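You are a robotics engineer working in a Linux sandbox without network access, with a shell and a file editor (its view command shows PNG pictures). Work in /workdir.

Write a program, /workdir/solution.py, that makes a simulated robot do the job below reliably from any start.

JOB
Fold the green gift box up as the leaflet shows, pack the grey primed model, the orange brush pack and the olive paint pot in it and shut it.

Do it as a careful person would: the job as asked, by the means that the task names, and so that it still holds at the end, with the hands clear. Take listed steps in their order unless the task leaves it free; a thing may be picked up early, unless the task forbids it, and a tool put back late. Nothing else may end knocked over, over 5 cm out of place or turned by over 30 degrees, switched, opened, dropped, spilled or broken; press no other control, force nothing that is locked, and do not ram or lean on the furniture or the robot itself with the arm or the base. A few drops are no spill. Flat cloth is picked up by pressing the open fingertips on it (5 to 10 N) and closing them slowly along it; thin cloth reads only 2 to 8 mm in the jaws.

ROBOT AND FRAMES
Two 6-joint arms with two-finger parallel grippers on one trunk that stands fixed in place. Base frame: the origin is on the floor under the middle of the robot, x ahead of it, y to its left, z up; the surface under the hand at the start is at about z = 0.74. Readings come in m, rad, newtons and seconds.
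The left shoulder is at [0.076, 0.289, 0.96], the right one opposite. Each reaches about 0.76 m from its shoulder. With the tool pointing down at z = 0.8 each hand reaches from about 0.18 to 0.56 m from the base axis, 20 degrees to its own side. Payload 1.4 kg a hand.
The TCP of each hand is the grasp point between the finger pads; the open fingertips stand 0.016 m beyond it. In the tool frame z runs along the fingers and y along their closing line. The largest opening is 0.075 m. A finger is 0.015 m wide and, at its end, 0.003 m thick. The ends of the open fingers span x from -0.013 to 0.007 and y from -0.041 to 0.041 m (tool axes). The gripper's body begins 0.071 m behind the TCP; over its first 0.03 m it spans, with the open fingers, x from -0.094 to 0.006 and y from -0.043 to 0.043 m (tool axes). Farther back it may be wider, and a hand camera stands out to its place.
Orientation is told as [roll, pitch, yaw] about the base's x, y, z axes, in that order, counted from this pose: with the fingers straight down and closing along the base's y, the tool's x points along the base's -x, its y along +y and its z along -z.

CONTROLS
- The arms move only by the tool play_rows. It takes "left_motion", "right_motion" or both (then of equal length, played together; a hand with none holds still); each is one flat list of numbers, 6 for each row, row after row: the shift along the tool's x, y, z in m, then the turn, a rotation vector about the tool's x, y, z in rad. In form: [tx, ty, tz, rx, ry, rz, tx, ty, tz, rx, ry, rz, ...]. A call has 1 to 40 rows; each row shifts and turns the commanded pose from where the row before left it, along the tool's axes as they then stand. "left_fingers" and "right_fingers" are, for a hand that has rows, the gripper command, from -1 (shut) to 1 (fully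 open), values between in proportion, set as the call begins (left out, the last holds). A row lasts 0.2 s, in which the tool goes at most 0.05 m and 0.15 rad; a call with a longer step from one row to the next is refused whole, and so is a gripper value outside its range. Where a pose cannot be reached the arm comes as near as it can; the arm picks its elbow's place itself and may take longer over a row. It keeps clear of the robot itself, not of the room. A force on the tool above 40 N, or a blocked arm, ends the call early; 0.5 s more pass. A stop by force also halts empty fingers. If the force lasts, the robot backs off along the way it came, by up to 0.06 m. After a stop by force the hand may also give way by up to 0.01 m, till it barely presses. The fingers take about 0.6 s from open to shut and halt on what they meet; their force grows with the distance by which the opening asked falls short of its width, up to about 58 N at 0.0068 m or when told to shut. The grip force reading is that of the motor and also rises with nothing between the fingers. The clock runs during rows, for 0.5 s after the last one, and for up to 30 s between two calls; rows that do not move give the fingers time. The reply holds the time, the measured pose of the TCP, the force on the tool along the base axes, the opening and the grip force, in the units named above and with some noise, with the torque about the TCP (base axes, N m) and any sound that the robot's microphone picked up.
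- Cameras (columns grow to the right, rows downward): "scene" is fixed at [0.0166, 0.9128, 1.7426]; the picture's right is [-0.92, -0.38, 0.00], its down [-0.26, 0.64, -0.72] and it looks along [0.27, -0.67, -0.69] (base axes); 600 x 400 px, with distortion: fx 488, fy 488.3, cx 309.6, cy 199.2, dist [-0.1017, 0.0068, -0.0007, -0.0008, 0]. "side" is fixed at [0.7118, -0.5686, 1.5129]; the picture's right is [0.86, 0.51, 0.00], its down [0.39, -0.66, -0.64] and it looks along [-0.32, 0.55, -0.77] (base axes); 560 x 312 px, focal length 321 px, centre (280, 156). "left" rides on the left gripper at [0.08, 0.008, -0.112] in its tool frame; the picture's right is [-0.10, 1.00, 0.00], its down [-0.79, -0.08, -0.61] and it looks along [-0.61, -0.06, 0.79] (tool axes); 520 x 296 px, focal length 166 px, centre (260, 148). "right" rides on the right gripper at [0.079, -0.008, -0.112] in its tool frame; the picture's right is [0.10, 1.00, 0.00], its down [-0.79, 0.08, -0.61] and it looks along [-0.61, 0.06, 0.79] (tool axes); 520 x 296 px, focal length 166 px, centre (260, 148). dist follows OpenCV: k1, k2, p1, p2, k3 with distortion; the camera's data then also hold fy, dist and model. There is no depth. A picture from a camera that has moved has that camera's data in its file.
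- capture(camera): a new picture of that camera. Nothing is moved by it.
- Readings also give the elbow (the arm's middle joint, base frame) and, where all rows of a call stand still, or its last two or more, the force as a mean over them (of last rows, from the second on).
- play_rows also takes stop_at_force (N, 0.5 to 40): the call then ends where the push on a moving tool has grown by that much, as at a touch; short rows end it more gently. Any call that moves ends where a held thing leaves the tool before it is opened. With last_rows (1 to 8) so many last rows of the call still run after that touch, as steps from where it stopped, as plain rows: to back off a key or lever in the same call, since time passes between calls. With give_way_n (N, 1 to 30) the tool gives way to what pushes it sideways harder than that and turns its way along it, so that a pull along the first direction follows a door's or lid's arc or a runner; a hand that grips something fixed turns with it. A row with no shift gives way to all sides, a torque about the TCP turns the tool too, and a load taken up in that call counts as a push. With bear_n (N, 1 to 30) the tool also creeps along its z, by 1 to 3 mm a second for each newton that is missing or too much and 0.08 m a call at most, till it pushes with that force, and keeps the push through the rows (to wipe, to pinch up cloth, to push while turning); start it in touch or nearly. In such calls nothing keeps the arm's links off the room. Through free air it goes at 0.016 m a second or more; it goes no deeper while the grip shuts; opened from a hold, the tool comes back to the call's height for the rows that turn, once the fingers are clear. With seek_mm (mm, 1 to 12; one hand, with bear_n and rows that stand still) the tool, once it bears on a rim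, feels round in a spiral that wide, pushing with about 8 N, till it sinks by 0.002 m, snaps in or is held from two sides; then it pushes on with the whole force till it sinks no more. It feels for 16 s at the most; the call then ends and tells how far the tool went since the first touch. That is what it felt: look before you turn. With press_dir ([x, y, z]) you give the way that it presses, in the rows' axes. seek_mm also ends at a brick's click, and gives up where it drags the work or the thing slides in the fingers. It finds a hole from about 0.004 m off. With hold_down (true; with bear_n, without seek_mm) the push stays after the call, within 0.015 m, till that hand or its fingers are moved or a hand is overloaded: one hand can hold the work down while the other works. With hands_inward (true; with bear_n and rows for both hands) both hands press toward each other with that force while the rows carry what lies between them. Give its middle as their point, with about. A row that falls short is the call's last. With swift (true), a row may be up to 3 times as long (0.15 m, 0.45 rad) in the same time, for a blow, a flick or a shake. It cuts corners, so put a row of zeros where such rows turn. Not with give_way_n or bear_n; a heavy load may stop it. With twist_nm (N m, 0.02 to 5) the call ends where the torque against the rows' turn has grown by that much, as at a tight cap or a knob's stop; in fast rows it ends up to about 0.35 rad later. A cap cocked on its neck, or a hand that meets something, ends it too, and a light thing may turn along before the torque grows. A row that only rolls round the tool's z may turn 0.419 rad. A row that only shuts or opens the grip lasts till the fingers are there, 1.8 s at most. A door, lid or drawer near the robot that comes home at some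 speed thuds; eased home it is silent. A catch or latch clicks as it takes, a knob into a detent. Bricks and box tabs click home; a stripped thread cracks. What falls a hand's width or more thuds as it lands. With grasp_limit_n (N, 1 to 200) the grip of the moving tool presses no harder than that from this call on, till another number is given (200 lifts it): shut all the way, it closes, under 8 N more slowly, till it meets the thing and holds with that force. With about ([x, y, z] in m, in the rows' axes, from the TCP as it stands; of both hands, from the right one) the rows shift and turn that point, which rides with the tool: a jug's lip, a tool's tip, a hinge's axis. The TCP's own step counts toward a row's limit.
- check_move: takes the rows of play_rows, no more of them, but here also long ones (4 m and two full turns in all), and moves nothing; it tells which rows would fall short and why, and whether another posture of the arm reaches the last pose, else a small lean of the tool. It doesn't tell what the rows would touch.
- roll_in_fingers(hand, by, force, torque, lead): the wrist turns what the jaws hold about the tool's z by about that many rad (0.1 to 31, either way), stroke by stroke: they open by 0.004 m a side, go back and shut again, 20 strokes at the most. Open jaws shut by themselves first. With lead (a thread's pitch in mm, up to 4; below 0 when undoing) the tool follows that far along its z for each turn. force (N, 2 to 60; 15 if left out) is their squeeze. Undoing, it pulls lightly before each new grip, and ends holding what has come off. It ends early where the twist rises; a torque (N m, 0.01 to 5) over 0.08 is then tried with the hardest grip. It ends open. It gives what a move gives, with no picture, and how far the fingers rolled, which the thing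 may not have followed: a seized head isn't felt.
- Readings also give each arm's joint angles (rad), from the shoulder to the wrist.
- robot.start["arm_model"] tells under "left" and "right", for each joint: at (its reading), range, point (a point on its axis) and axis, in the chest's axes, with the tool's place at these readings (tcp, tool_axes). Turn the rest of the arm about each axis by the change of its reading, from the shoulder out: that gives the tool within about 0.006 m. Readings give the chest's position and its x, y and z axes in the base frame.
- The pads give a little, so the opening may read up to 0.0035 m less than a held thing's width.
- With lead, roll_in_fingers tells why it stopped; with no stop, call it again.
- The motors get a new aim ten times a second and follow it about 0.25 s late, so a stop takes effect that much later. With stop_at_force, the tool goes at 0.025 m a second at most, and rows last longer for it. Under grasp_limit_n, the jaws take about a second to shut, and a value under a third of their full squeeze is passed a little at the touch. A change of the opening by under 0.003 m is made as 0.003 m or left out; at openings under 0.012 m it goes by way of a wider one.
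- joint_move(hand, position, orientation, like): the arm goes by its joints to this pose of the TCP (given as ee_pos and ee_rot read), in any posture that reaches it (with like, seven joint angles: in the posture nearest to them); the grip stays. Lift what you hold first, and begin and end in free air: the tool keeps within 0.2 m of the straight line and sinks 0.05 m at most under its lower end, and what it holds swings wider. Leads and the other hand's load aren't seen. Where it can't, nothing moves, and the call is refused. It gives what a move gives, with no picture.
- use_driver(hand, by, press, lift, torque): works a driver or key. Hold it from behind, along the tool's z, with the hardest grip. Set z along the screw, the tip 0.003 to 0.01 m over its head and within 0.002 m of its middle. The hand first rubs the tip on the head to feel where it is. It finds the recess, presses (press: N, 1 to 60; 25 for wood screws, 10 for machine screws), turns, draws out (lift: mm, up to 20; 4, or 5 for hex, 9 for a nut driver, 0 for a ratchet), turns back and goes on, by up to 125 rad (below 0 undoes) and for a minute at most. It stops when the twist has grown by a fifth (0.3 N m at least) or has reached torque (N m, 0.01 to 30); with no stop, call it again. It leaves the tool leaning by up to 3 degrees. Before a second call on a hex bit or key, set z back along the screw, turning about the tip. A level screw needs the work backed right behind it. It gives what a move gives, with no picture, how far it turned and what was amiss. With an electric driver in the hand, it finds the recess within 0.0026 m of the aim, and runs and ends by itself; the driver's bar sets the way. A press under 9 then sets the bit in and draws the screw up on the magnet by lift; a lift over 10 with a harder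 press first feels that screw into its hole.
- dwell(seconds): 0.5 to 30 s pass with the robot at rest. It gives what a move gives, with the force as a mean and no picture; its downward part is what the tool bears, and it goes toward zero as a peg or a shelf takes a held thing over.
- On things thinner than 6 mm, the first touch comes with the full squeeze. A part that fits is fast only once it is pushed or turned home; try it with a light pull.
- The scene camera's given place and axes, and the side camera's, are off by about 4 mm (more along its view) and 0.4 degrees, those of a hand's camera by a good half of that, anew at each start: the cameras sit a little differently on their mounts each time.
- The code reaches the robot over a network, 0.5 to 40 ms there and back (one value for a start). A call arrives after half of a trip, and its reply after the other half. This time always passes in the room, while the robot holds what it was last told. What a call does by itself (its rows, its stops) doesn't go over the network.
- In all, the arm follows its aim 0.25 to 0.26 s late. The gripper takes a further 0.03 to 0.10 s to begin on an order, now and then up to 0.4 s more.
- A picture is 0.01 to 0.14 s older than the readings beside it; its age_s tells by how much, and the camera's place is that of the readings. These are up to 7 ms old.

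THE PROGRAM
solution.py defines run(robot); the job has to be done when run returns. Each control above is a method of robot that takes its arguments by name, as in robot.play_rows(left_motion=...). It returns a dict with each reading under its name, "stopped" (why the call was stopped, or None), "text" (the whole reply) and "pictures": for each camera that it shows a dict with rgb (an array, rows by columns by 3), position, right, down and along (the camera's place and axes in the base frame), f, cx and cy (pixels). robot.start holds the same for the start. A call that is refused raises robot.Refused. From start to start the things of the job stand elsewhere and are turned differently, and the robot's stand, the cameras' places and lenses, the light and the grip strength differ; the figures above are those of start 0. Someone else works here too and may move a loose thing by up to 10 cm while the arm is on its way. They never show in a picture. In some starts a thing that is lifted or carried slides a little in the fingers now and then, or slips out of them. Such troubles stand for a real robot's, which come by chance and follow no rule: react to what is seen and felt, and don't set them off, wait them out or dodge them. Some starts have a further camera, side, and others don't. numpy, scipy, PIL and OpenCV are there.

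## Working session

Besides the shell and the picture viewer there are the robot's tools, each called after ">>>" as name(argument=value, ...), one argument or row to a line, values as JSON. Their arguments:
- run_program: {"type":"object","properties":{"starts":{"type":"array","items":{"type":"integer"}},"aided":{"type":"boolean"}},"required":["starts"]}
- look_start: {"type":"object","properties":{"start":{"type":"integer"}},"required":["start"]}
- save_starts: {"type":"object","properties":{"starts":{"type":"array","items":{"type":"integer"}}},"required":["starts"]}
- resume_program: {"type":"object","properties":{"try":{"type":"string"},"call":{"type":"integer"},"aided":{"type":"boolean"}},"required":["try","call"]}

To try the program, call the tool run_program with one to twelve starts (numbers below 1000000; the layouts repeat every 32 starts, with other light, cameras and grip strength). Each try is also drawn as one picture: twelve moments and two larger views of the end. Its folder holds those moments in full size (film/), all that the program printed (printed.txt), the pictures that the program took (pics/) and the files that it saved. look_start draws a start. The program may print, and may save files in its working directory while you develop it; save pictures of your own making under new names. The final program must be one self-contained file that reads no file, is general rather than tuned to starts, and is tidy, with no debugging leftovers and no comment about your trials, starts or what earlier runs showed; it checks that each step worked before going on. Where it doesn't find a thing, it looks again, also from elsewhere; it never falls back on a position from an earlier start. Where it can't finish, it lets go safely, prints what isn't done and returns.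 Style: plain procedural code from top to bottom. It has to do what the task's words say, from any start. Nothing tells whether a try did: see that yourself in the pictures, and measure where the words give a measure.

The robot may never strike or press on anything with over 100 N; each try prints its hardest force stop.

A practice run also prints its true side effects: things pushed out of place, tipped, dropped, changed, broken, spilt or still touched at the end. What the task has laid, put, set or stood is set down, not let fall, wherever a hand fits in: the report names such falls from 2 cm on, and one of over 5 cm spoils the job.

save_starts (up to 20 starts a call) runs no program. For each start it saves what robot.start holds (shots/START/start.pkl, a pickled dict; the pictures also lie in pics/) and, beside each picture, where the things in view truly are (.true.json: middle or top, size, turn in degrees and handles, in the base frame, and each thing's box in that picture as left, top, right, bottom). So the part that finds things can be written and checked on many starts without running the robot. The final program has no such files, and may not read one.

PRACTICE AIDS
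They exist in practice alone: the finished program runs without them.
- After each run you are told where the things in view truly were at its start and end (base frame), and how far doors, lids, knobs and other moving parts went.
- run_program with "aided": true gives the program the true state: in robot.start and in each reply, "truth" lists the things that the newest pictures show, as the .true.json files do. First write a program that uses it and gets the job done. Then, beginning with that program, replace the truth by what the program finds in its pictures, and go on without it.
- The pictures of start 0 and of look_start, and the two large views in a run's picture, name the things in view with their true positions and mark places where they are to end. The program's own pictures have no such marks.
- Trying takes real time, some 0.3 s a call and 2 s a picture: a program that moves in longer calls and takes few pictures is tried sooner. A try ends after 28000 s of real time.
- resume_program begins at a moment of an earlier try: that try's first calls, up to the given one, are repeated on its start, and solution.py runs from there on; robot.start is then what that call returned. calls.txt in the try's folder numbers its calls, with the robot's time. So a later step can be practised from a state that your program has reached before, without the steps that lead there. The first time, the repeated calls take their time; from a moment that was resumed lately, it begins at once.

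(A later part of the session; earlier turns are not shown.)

View /workdir/tmp/s0_scene.png

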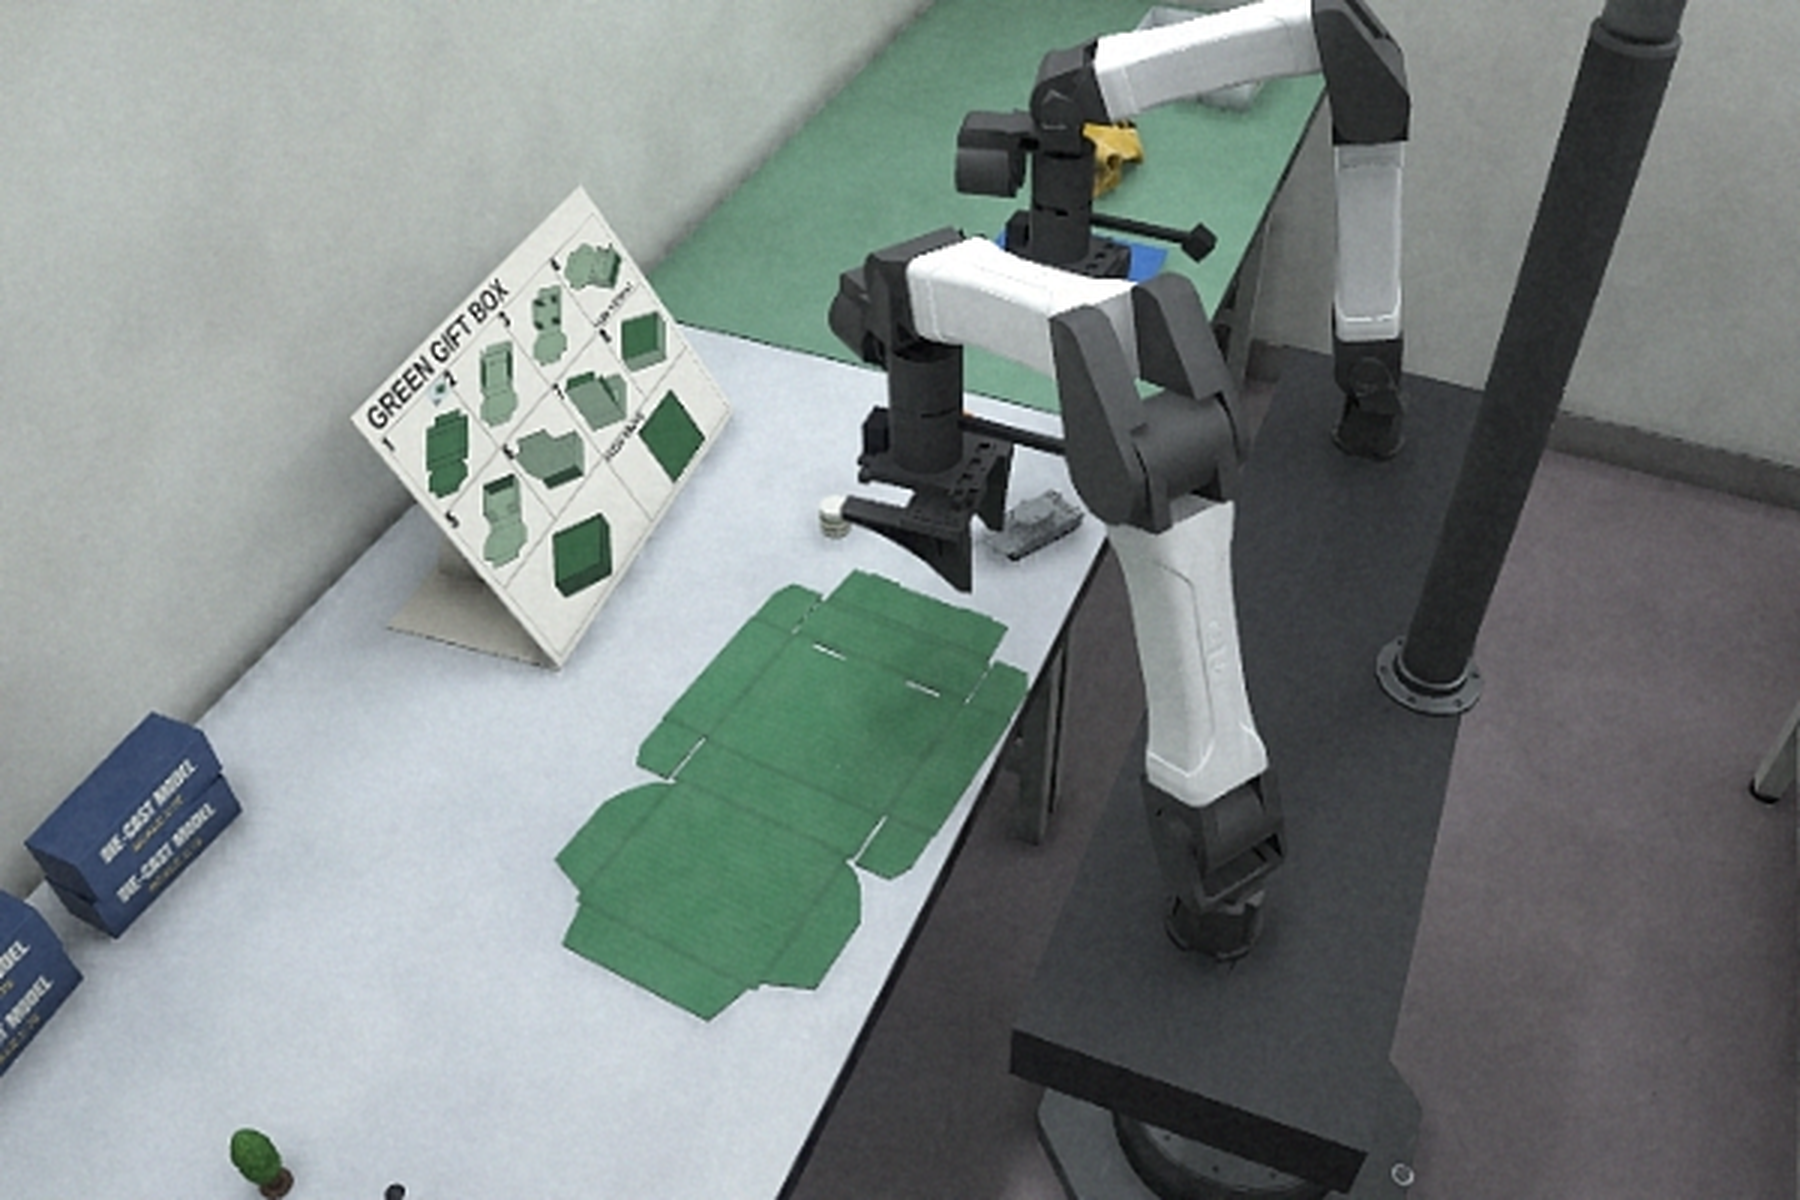

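View /workdir/tmp/s0_side.png

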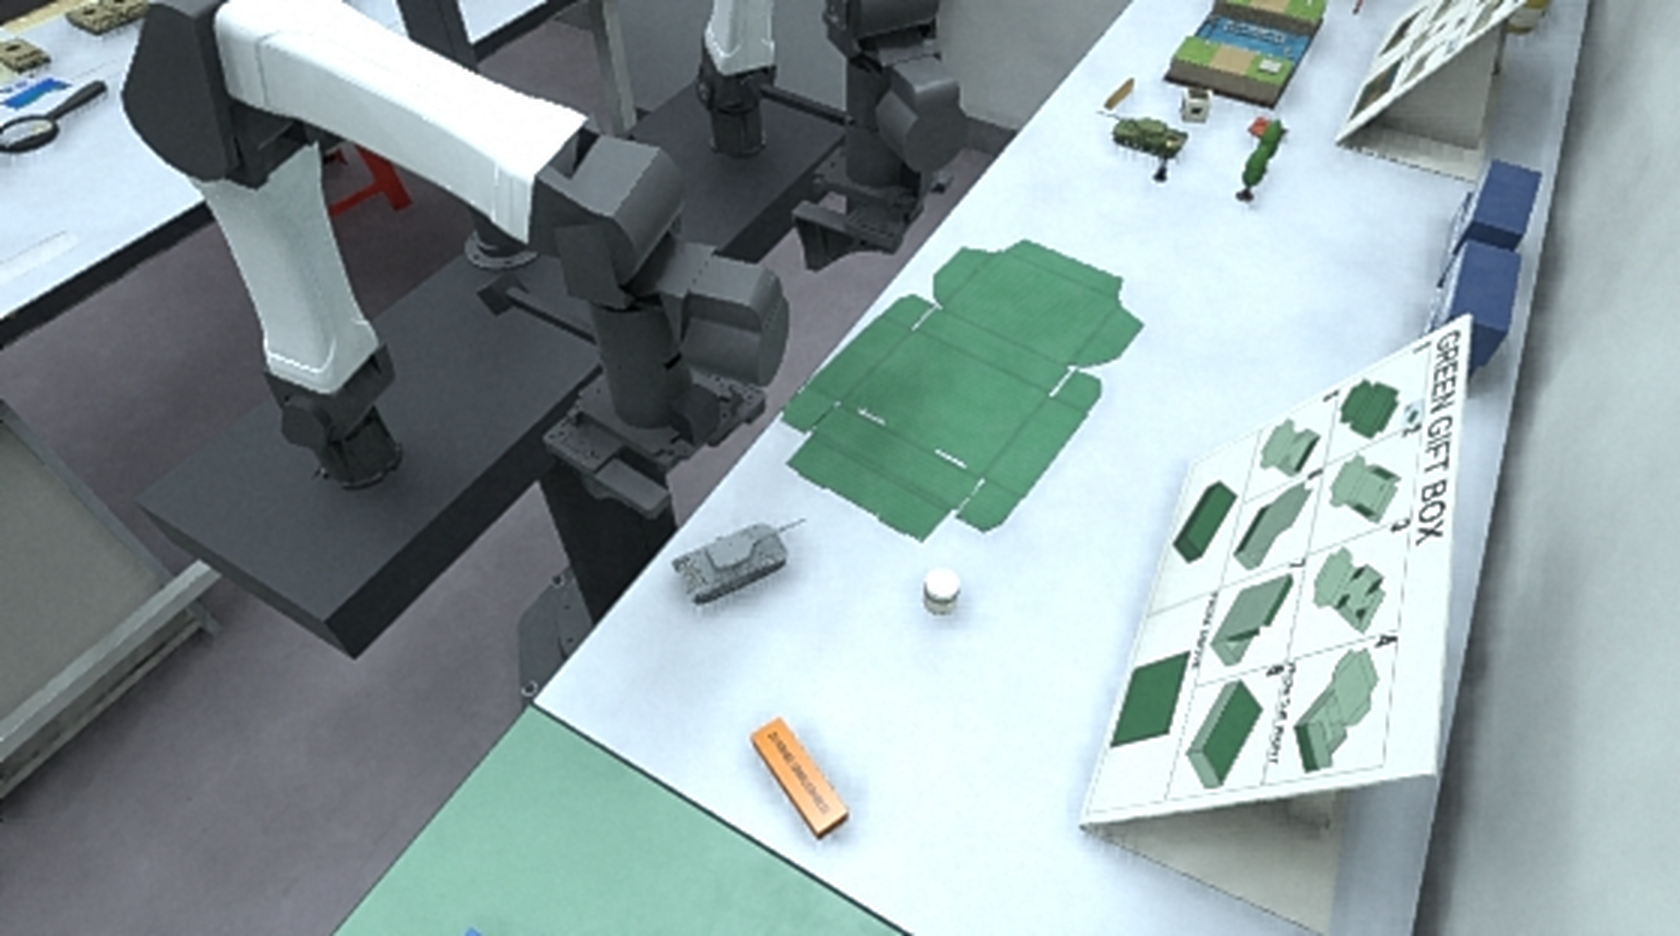

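View /workdir/tmp/s0_left.png

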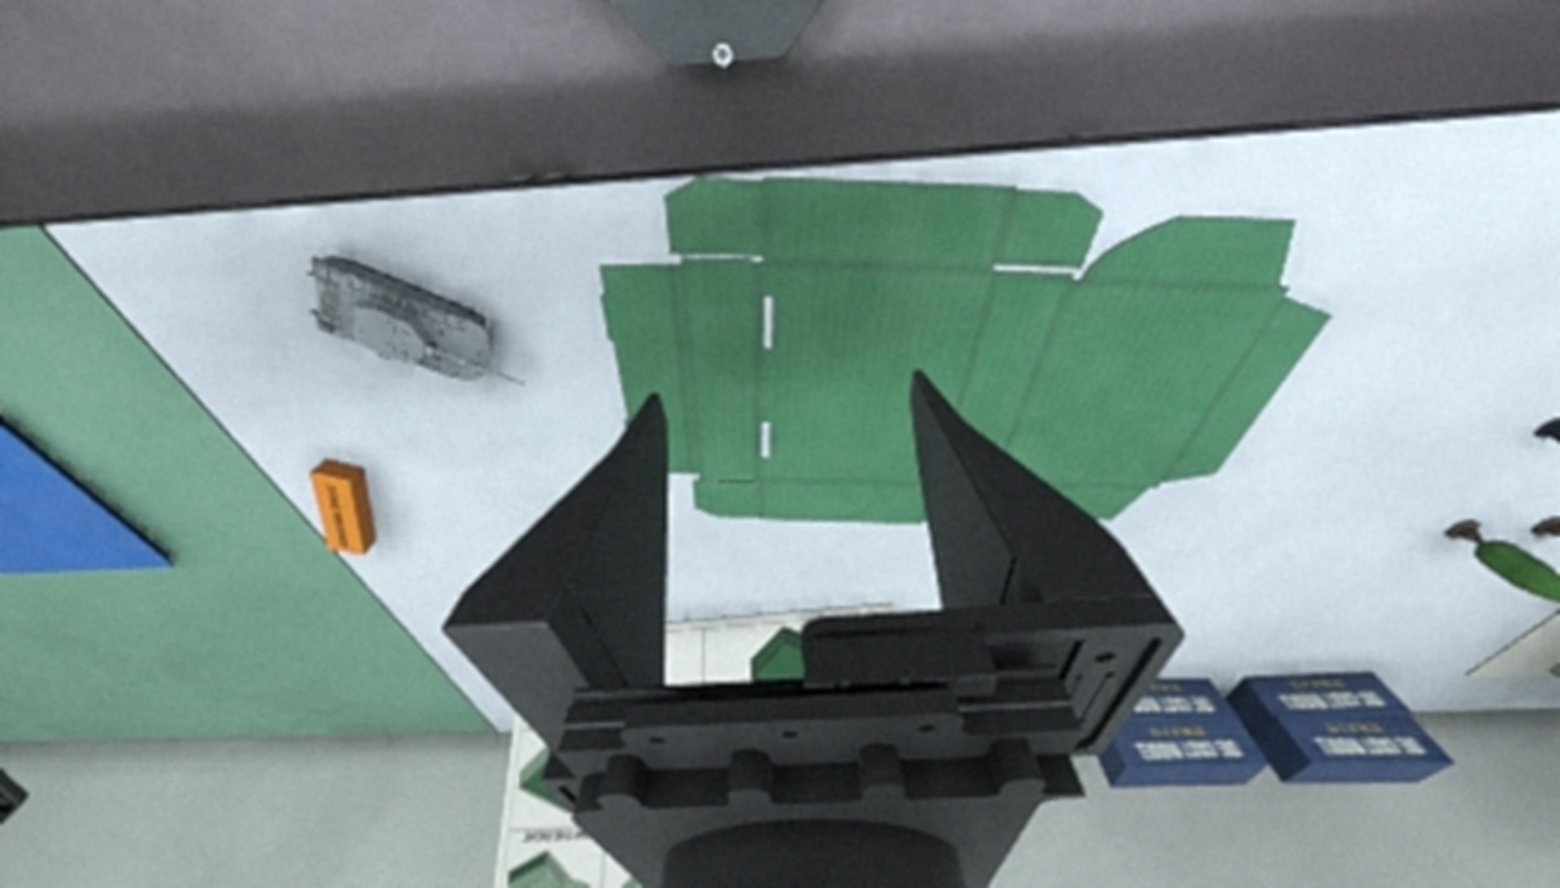

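```bash
cd /workdir; python3 -c "
import json,glob,numpy as np
acc={}
for s in range(32):
    d={}
    for c in ['scene','side','left','right']:
        j=json.load(open(f'shots/{s}/pics/000_{c}.true.json'))
        for t in j['things']: d[t['name']]=t
    b=d['green gift box']; c=np.array(b['centre']); a=np.radians(b['yaw'])
    # better yaw
    p=np.array(d['green gift box back wall']['pivot'])-np.array(d['green gift box inner wall']['pivot'])
    R=np.array([[np.cos(a),-np.sin(a),0],[np.sin(a),np.cos(a),0],[0,0,1]])
    for n,t in d.items():
        if 'pivot' in t:
            acc.setdefault(n,[]).append(np.r_[R.T@(np.array(t['centre'])-c),R.T@(np.array(t['pivot'])-c),R.T@np.array(t['axis']),t['shut_open'],(R.T@(np.array(t['handles'][0])-c) if 'handles' in t else np.zeros(3))])
    if s<3: print(d.keys())
np.set_printoptions(precision=4,suppress=True,linewidth=200)
for n,v in acc.items(): print(n,len(v),np.mean(v,0), np.std(v,0).max())
"
python3 -c "
from PIL import Image
for k in range(2):
    W=Image.new('RGB',(600*4,400*4))
    for i in range(16):
        W.paste(Image.open(f'shots/{k*16+i}/pics/000_scene.png'),((i%4)*600,(i//4)*400))
    W.save(f'tmp/scenes{k}.png')
"
```

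```text
dict_keys(['green gift box', 'grey primed model', 'green gift box inside', 'orange brush pack', 'olive paint pot', 'green gift box left front ear', 'green gift box left side', 'green gift box front wall', 'green gift box wall top', 'green gift box inner wall', 'green gift box left back ear', 'green gift box back wall', 'green gift box right front ear', 'green gift box right side', 'green gift box left lid wing', 'green gift box right back ear'])
dict_keys(['green gift box', 'grey primed model', 'green gift box inside', 'orange brush pack', 'olive paint pot', 'green gift box left side', 'green gift box left front ear', 'blue box lid', 'green gift box left back ear', 'green gift box front wall', 'green gift box wall top', 'green gift box inner wall', 'green gift box left lid wing', 'green gift box back wall', 'green gift box lid', 'green gift box right side'])Traceback (most recent call last):
  File "<string>", line 11, in <module>
    p=np.array(d['green gift box back wall']['pivot'])-np.array(d['green gift box inner wall']['pivot'])
                                                                ~^^^^^^^^^^^^^^^^^^^^^^^^^^^^^
KeyError: 'green gift box inner wall'
```

View /workdir/tmp/scenes0.png

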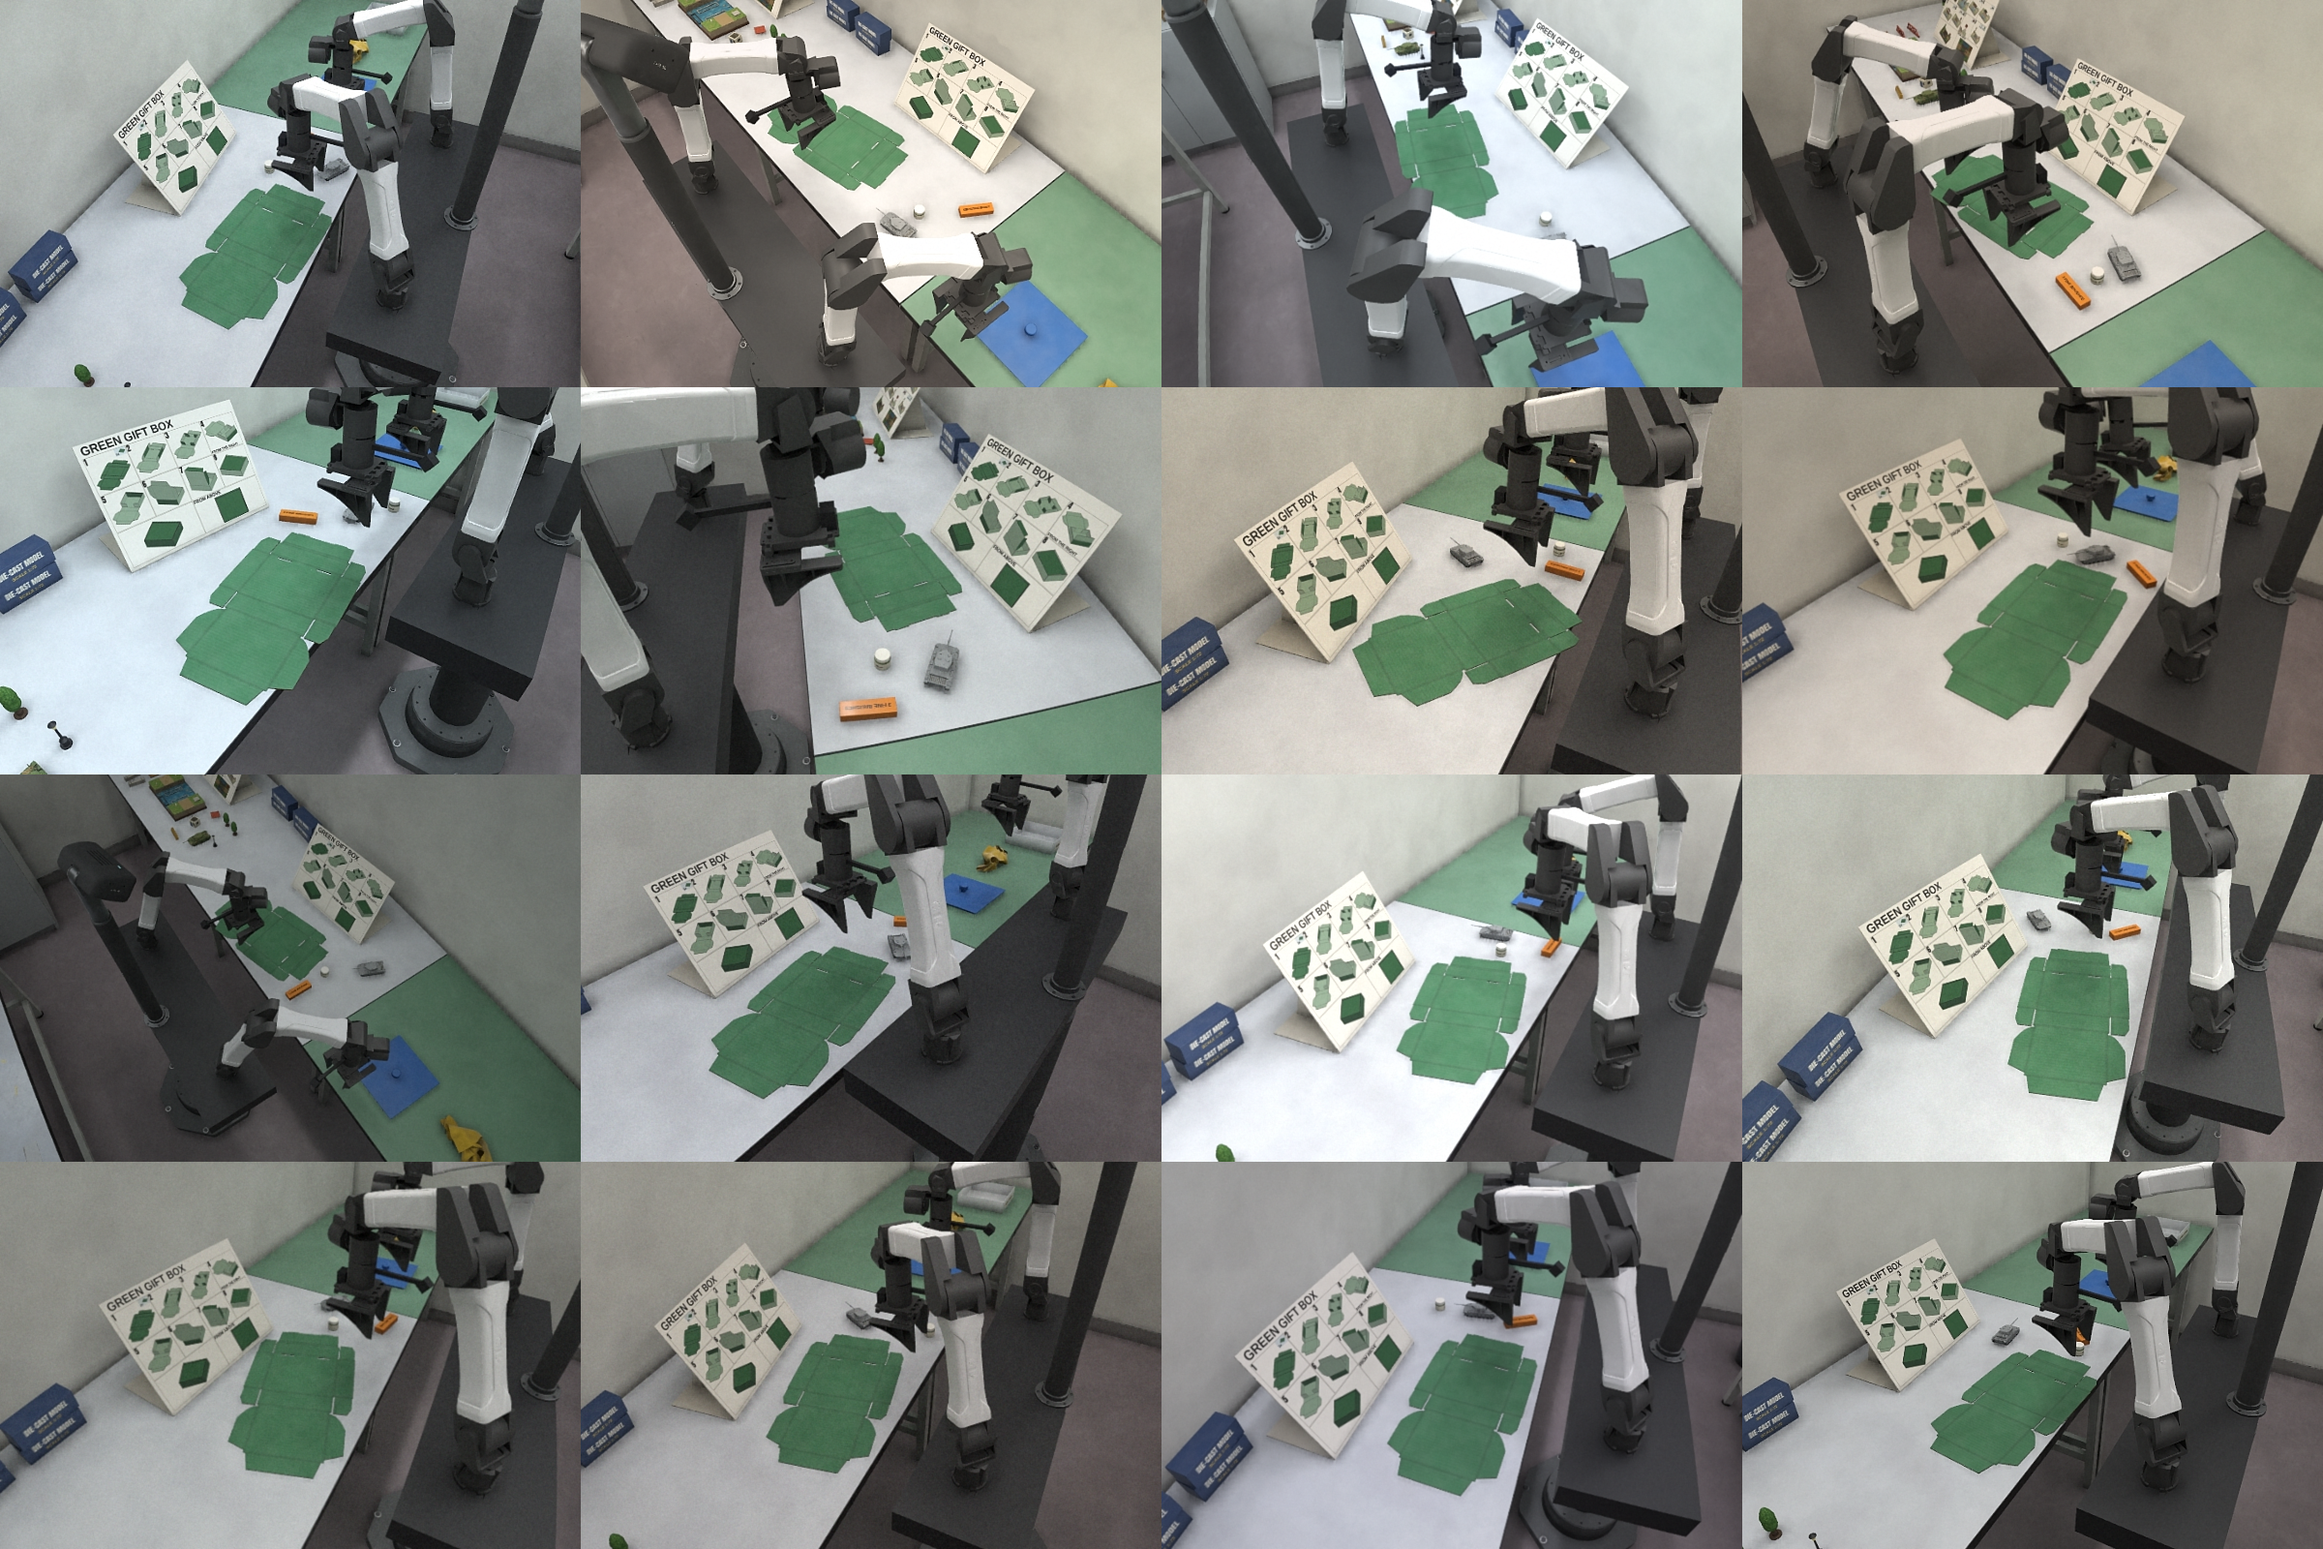

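View /workdir/tmp/scenes1.png

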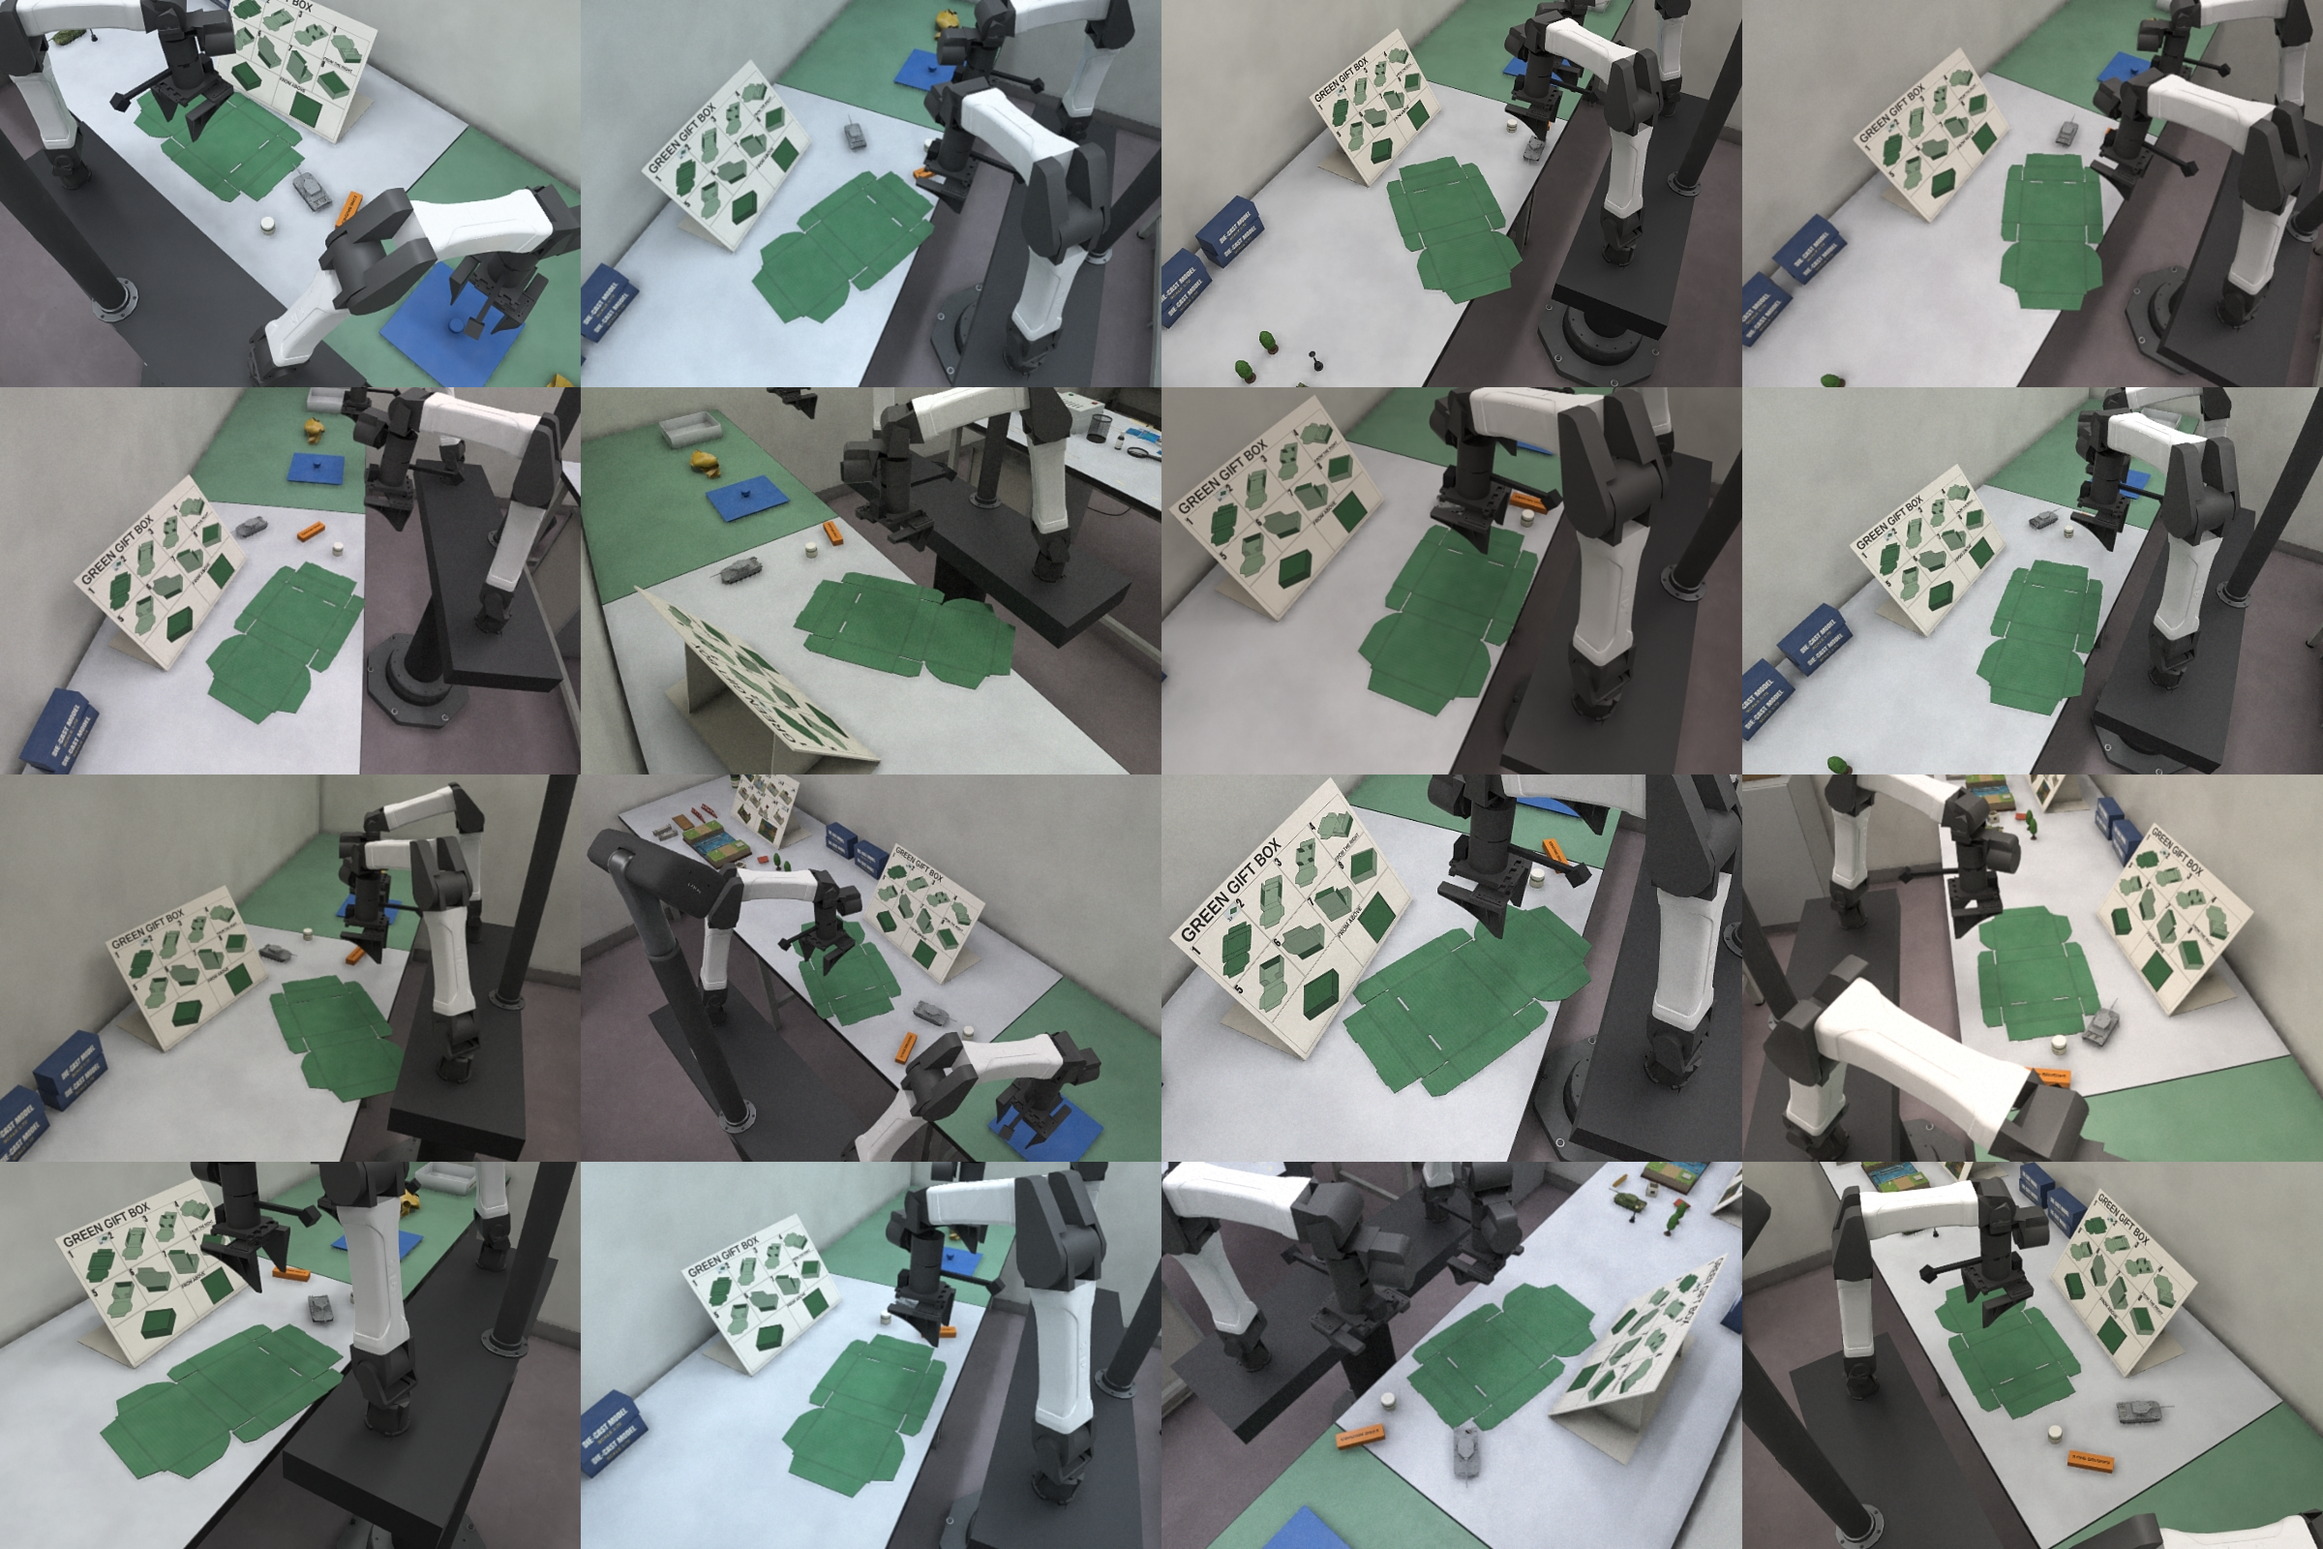

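```bash
cd /workdir; cat > tmp/geo.py <<'E'
import json,glob,numpy as np
acc={}
for s in range(32):
    d={}
    for c in ['scene','side','left','right']:
        j=json.load(open(f'shots/{s}/pics/000_{c}.true.json'))
        for t in j['things']: d[t['name']]=t
    b=d['green gift box']; c=np.array(b['centre']); a=np.radians(b['yaw'])
    R=np.array([[np.cos(a),-np.sin(a),0],[np.sin(a),np.cos(a),0],[0,0,1]])
    for n,t in d.items():
        if 'pivot' in t:
            acc.setdefault(n,[]).append(np.r_[R.T@(np.array(t['centre'])-c),R.T@(np.array(t['pivot'])-c),R.T@np.array(t['axis']),t['shut_open'],(R.T@(np.array(t['handles'][0])-c) if 'handles' in t else np.zeros(3))])
        elif 'inside' in n:
            acc.setdefault(n,[]).append(np.r_[R.T@(np.array(t['top'])-c),t['size']])
np.set_printoptions(precision=4,suppress=True,linewidth=200)
for n,v in acc.items(): print(n[15:],len(v),np.mean(v,0), np.std(v,0).max().round(4))
E
python3 tmp/geo.py; python3 -c "
import pickle
for s in range(32):
    d=pickle.load(open(f'shots/{s}/start.pkl','rb'))
    print(s,d['left_ee_pos'],d['right_ee_pos'],d['chest position'],list(d['pictures']),d['pictures']['scene']['position'],d['pictures']['scene']['f'],d['pictures']['left']['f'],d['pictures']['left']['rgb'].shape)
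"; python3 -c "import mujoco" ; python3 -c "import scipy, cv2, numpy; print(scipy.__version__, cv2.__version__, numpy.__version__)"; python3 -c "import matplotlib"; which gcc g++ cc
```

```text
inside 32 [-0.      0.0017  0.002   0.156   0.116 ] 0.0005
left front ear 30 [-0.1158 -0.1026  0.     -0.1167 -0.0734  0.     -0.9997 -0.0003  0.     90.      0.     -0.106  -0.1254  0.    ] 0.0051
left side 32 [-0.1162 -0.0002  0.     -0.0914 -0.0001  0.     -0.0002  0.9997  0.     90.      0.      0.      0.      0.    ] 0.0055
front wall 32 [ 0.0001 -0.1013  0.      0.0001 -0.0766  0.     -0.9997 -0.0002  0.     90.      0.      0.      0.      0.    ] 0.0055
wall top 31 [ 0.0001 -0.1292  0.      0.0002 -0.1257  0.     -0.9997 -0.0006  0.     90.      0.      0.      0.      0.    ] 0.0052
inner wall 29 [ 0.0002 -0.1566  0.      0.0001 -0.1324  0.     -0.9997 -0.0003  0.     90.      0.      0.0001 -0.1728  0.    ] 0.0051
left back ear 32 [-0.1161  0.1006  0.     -0.1168  0.073   0.      0.9997  0.0002  0.     90.      0.     -0.1062  0.1215  0.    ] 0.0055
back wall 32 [-0.0002  0.1013  0.     -0.0001  0.0766  0.      0.9997  0.0002  0.     90.      0.      0.      0.      0.    ] 0.0055
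right front ear 15 [ 0.1161 -0.1024  0.      0.1169 -0.073   0.     -0.9992 -0.0012  0.     90.      0.      0.1118 -0.125   0.    ] 0.0063
right side 27 [ 0.1161  0.0001  0.      0.0914  0.0001  0.      0.0007 -0.9993  0.     90.      0.      0.      0.      0.    ] 0.0057
left lid wing 27 [-0.1058  0.2004  0.     -0.0871  0.1974  0.      0.0006  1.      0.     90.      0.     -0.12    0.2116  0.    ] 0.0054
right back ear 20 [ 0.1161  0.1007  0.      0.1168  0.0732  0.      0.9998 -0.      0.     90.      0.      0.1116  0.1219  0.    ] 0.0055
lid 25 [-0.0002  0.1972  0.     -0.      0.1256  0.      0.9999 -0.0004  0.     90.      0.      0.      0.      0.    ] 0.0055
right lid wing 3 [ 0.1058  0.2004  0.      0.087   0.1972  0.     -0.0005 -0.9992  0.     90.      0.      0.1202  0.2118  0.    ] 0.0085
lid flap 7 [ 0.0007  0.2887  0.      0.0006  0.2684  0.      1.0008 -0.0041  0.     90.      0.      0.0009  0.3017  0.    ] 0.0043
0 [0.322, 0.0885, 0.9527] [0.3239, -0.2267, 0.9522] [-0.0001, 0.0, 0.9599] ['scene', 'right', 'left', 'side'] [0.0166 0.9128 1.7426] 488.0 165.7 (296, 520, 3)
1 [0.2926, 0.1623, 1.016] [0.2797, -0.4402, 0.9515] [0.0, -0.0001, 0.96] ['scene', 'right', 'left', 'side'] [-0.0715 -0.6207  1.9348] 501.2 165.7 (296, 520, 3)
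2 [0.319, 0.2358, 0.9525] [0.289, -0.4225, 0.9505] [0.0001, 0.0001, 0.96] ['scene', 'right', 'left', 'side'] [ 0.1274 -0.5427  1.6133] 380.6 165.7 (296, 520, 3)
3 [0.322, 0.0909, 0.9531] [0.317, -0.2351, 1.006] [0.0001, 0.0001, 0.9601] ['scene', 'right', 'left', 'side'] [ 0.0386 -0.8307  1.6508] 501.2 165.7 (296, 520, 3)
4 [0.2733, 0.286, 0.9527] [0.2721, -0.0079, 0.952] [-0.0, 0.0, 0.96] ['scene', 'right', 'left', 'side'] [0.0188 0.9379 1.382 ] 440.1 165.7 (296, 520, 3)
5 [0.3081, 0.1291, 1.0062] [0.2763, -0.1869, 1.0122] [-0.0001, 0.0, 0.9598] ['scene', 'right', 'left', 'side'] [ 0.3248 -0.6344  1.3894] 414.7 165.7 (296, 520, 3)
6 [0.3156, 0.1056, 0.9528] [0.2865, -0.172, 0.9894] [0.0001, 0.0001, 0.9601] ['scene', 'right', 'left', 'side'] [0.1141 0.8056 1.3768] 445.3 165.7 (296, 520, 3)
7 [0.2863, 0.1711, 0.9998] [0.3141, -0.1099, 0.9756] [-0.0001, 0.0001, 0.9599] ['scene', 'right', 'left', 'side'] [0.0275 0.7814 1.3402] 410.9 165.7 (296, 520, 3)
8 [0.322, 0.0863, 0.9528] [0.3134, -0.5373, 0.9543] [-0.0, -0.0, 0.9601] ['scene', 'right', 'left', 'side'] [-0.0461 -0.8856  2.3309] 501.2 165.7 (296, 520, 3)
9 [0.3537, 0.1769, 0.9514] [0.2832, -0.431, 1.0095] [0.0001, -0.0, 0.9601] ['scene', 'right', 'left', 'side'] [-0.1659  0.7357  1.3845] 426.9 165.7 (296, 520, 3)
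10 [0.268, 0.0449, 0.9985] [0.3146, -0.2378, 0.9516] [-0.0, -0.0001, 0.9601] ['scene', 'right', 'left', 'side'] [0.018  0.983  1.5267] 501.2 165.7 (296, 520, 3)
11 [0.3167, 0.1041, 0.9527] [0.3428, -0.1942, 0.9522] [-0.0002, 0.0001, 0.96] ['scene', 'right', 'left', 'side'] [0.2121 0.8517 1.4334] 391.3 165.7 (296, 520, 3)
12 [0.3259, 0.0757, 0.9514] [0.33, -0.2125, 0.9816] [-0.0001, 0.0001, 0.9601] ['scene', 'right', 'left', 'side'] [0.172  0.7231 1.3899] 375.5 165.7 (296, 520, 3)
13 [0.2708, 0.0384, 0.9524] [0.2991, -0.2585, 0.9732] [0.0002, 0.0, 0.96] ['scene', 'right', 'left', 'side'] [-0.0362  0.879   1.629 ] 501.2 165.7 (296, 520, 3)
14 [0.3261, 0.0755, 0.9513] [0.346, -0.1891, 0.9511] [0.0, 0.0, 0.9599] ['scene', 'right', 'left', 'side'] [0.2185 0.7939 1.4639] 397.1 165.7 (296, 520, 3)
15 [0.3244, 0.0806, 0.952] [0.3304, -0.2697, 0.9733] [-0.0, 0.0001, 0.96] ['scene', 'right', 'left', 'side'] [-0.0493  0.9346  1.5174] 501.2 165.7 (296, 520, 3)
16 [0.2493, 0.1113, 1.0203] [0.3412, -0.5068, 0.9507] [-0.0001, -0.0001, 0.9599] ['scene', 'right', 'left', 'side'] [-0.0462 -0.4716  1.7016] 501.2 165.7 (296, 520, 3)
17 [0.2666, 0.0619, 0.9727] [0.2878, -0.1692, 0.991] [0.0001, 0.0, 0.9599] ['scene', 'right', 'left', 'side'] [0.2411 0.5579 1.6303] 400.7 165.7 (296, 520, 3)
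18 [0.3032, 0.1405, 1.0216] [0.3069, -0.1297, 0.9946] [-0.0001, -0.0001, 0.96] ['scene', 'right', 'left', 'side'] [0.0897 1.0323 1.7322] 501.2 165.7 (296, 520, 3)
19 [0.3577, 0.1684, 0.9518] [0.3622, -0.1581, 0.9514] [-0.0, 0.0001, 0.96] ['scene', 'right', 'left', 'side'] [0.2909 0.6785 1.5825] 366.8 165.7 (296, 520, 3)
20 [0.2958, 0.1541, 1.0251] [0.3601, -0.475, 0.9519] [0.0001, 0.0002, 0.9598] ['scene', 'right', 'left', 'side'] [0.4362 0.8248 1.5301] 376.4 165.7 (296, 520, 3)
21 [0.3135, 0.1171, 0.9514] [0.2375, -0.4892, 1.0221] [-0.0001, -0.0, 0.96] ['scene', 'right', 'left', 'side'] [0.7842 0.6831 1.471 ] 444.3 165.7 (296, 520, 3)
22 [0.3108, 0.117, 0.9518] [0.3549, -0.1729, 0.9515] [-0.0001, -0.0, 0.9599] ['scene', 'right', 'left', 'side'] [0.138  0.6328 1.5106] 456.2 165.7 (296, 520, 3)
23 [0.2553, 0.099, 1.0084] [0.3366, -0.2072, 0.9516] [0.0, 0.0001, 0.96] ['scene', 'right', 'left', 'side'] [0.1174 0.7353 1.508 ] 365.1 165.7 (296, 520, 3)
24 [0.2723, 0.025, 0.9521] [0.317, -0.2364, 0.9515] [0.0001, 0.0, 0.9601] ['scene', 'right', 'left', 'side'] [0.1103 1.066  1.5404] 501.2 165.7 (296, 520, 3)
25 [0.3435, 0.1942, 0.9508] [0.3572, -0.48, 0.9502] [0.0001, 0.0001, 0.96] ['scene', 'right', 'left', 'side'] [-0.1543 -0.6029  1.9123] 501.2 165.7 (296, 520, 3)
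26 [0.3511, 0.1841, 0.9521] [0.2608, -0.0786, 0.984] [0.0002, -0.0001, 0.9599] ['scene', 'right', 'left', 'side'] [0.2293 0.6907 1.509 ] 501.2 165.7 (296, 520, 3)
27 [0.3125, 0.114, 0.9518] [0.3293, -0.5207, 0.9513] [-0.0001, -0.0, 0.9602] ['scene', 'right', 'left', 'side'] [ 0.3253 -0.7233  1.5763] 501.2 165.7 (296, 520, 3)
28 [0.3316, 0.2133, 0.9901] [0.3098, -0.122, 0.9511] [0.0002, 0.0001, 0.96] ['scene', 'right', 'left', 'side'] [-0.1069  0.815   1.3911] 501.2 165.7 (296, 520, 3)
29 [0.3207, 0.0942, 0.9528] [0.3235, -0.2263, 1.0108] [0.0, 0.0, 0.9599] ['scene', 'right', 'left', 'side'] [0.1893 0.6944 1.3843] 389.2 165.7 (296, 520, 3)
30 [0.3152, 0.1128, 0.9515] [0.2787, -0.1844, 1.0195] [0.0001, 0.0002, 0.9598] ['scene', 'right', 'left', 'side'] [ 0.718  -0.4302  1.5849] 444.9 165.7 (296, 520, 3)
31 [0.3248, 0.2283, 1.0217] [0.3725, -0.4531, 0.9503] [0.0001, -0.0, 0.9598] ['scene', 'right', 'left', 'side'] [ 0.0772 -0.4245  1.7207] 501.2 165.7 (296, 520, 3)
1.16.1 4.12.0 2.3.5Traceback (most recent call last):
  File "<string>", line 1, in <module>
    import matplotlib
ModuleNotFoundError: No module named 'matplotlib'
which: no gcc in (/usr/local/sbin:/usr/local/bin:/usr/sbin:/usr/bin:/sbin:/bin)
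which: no g++ in (/usr/local/sbin:/usr/local/bin:/usr/sbin:/usr/bin:/sbin:/bin)
which: no cc in (/usr/local/sbin:/usr/local/bin:/usr/sbin:/usr/bin:/sbin:/bin)
```

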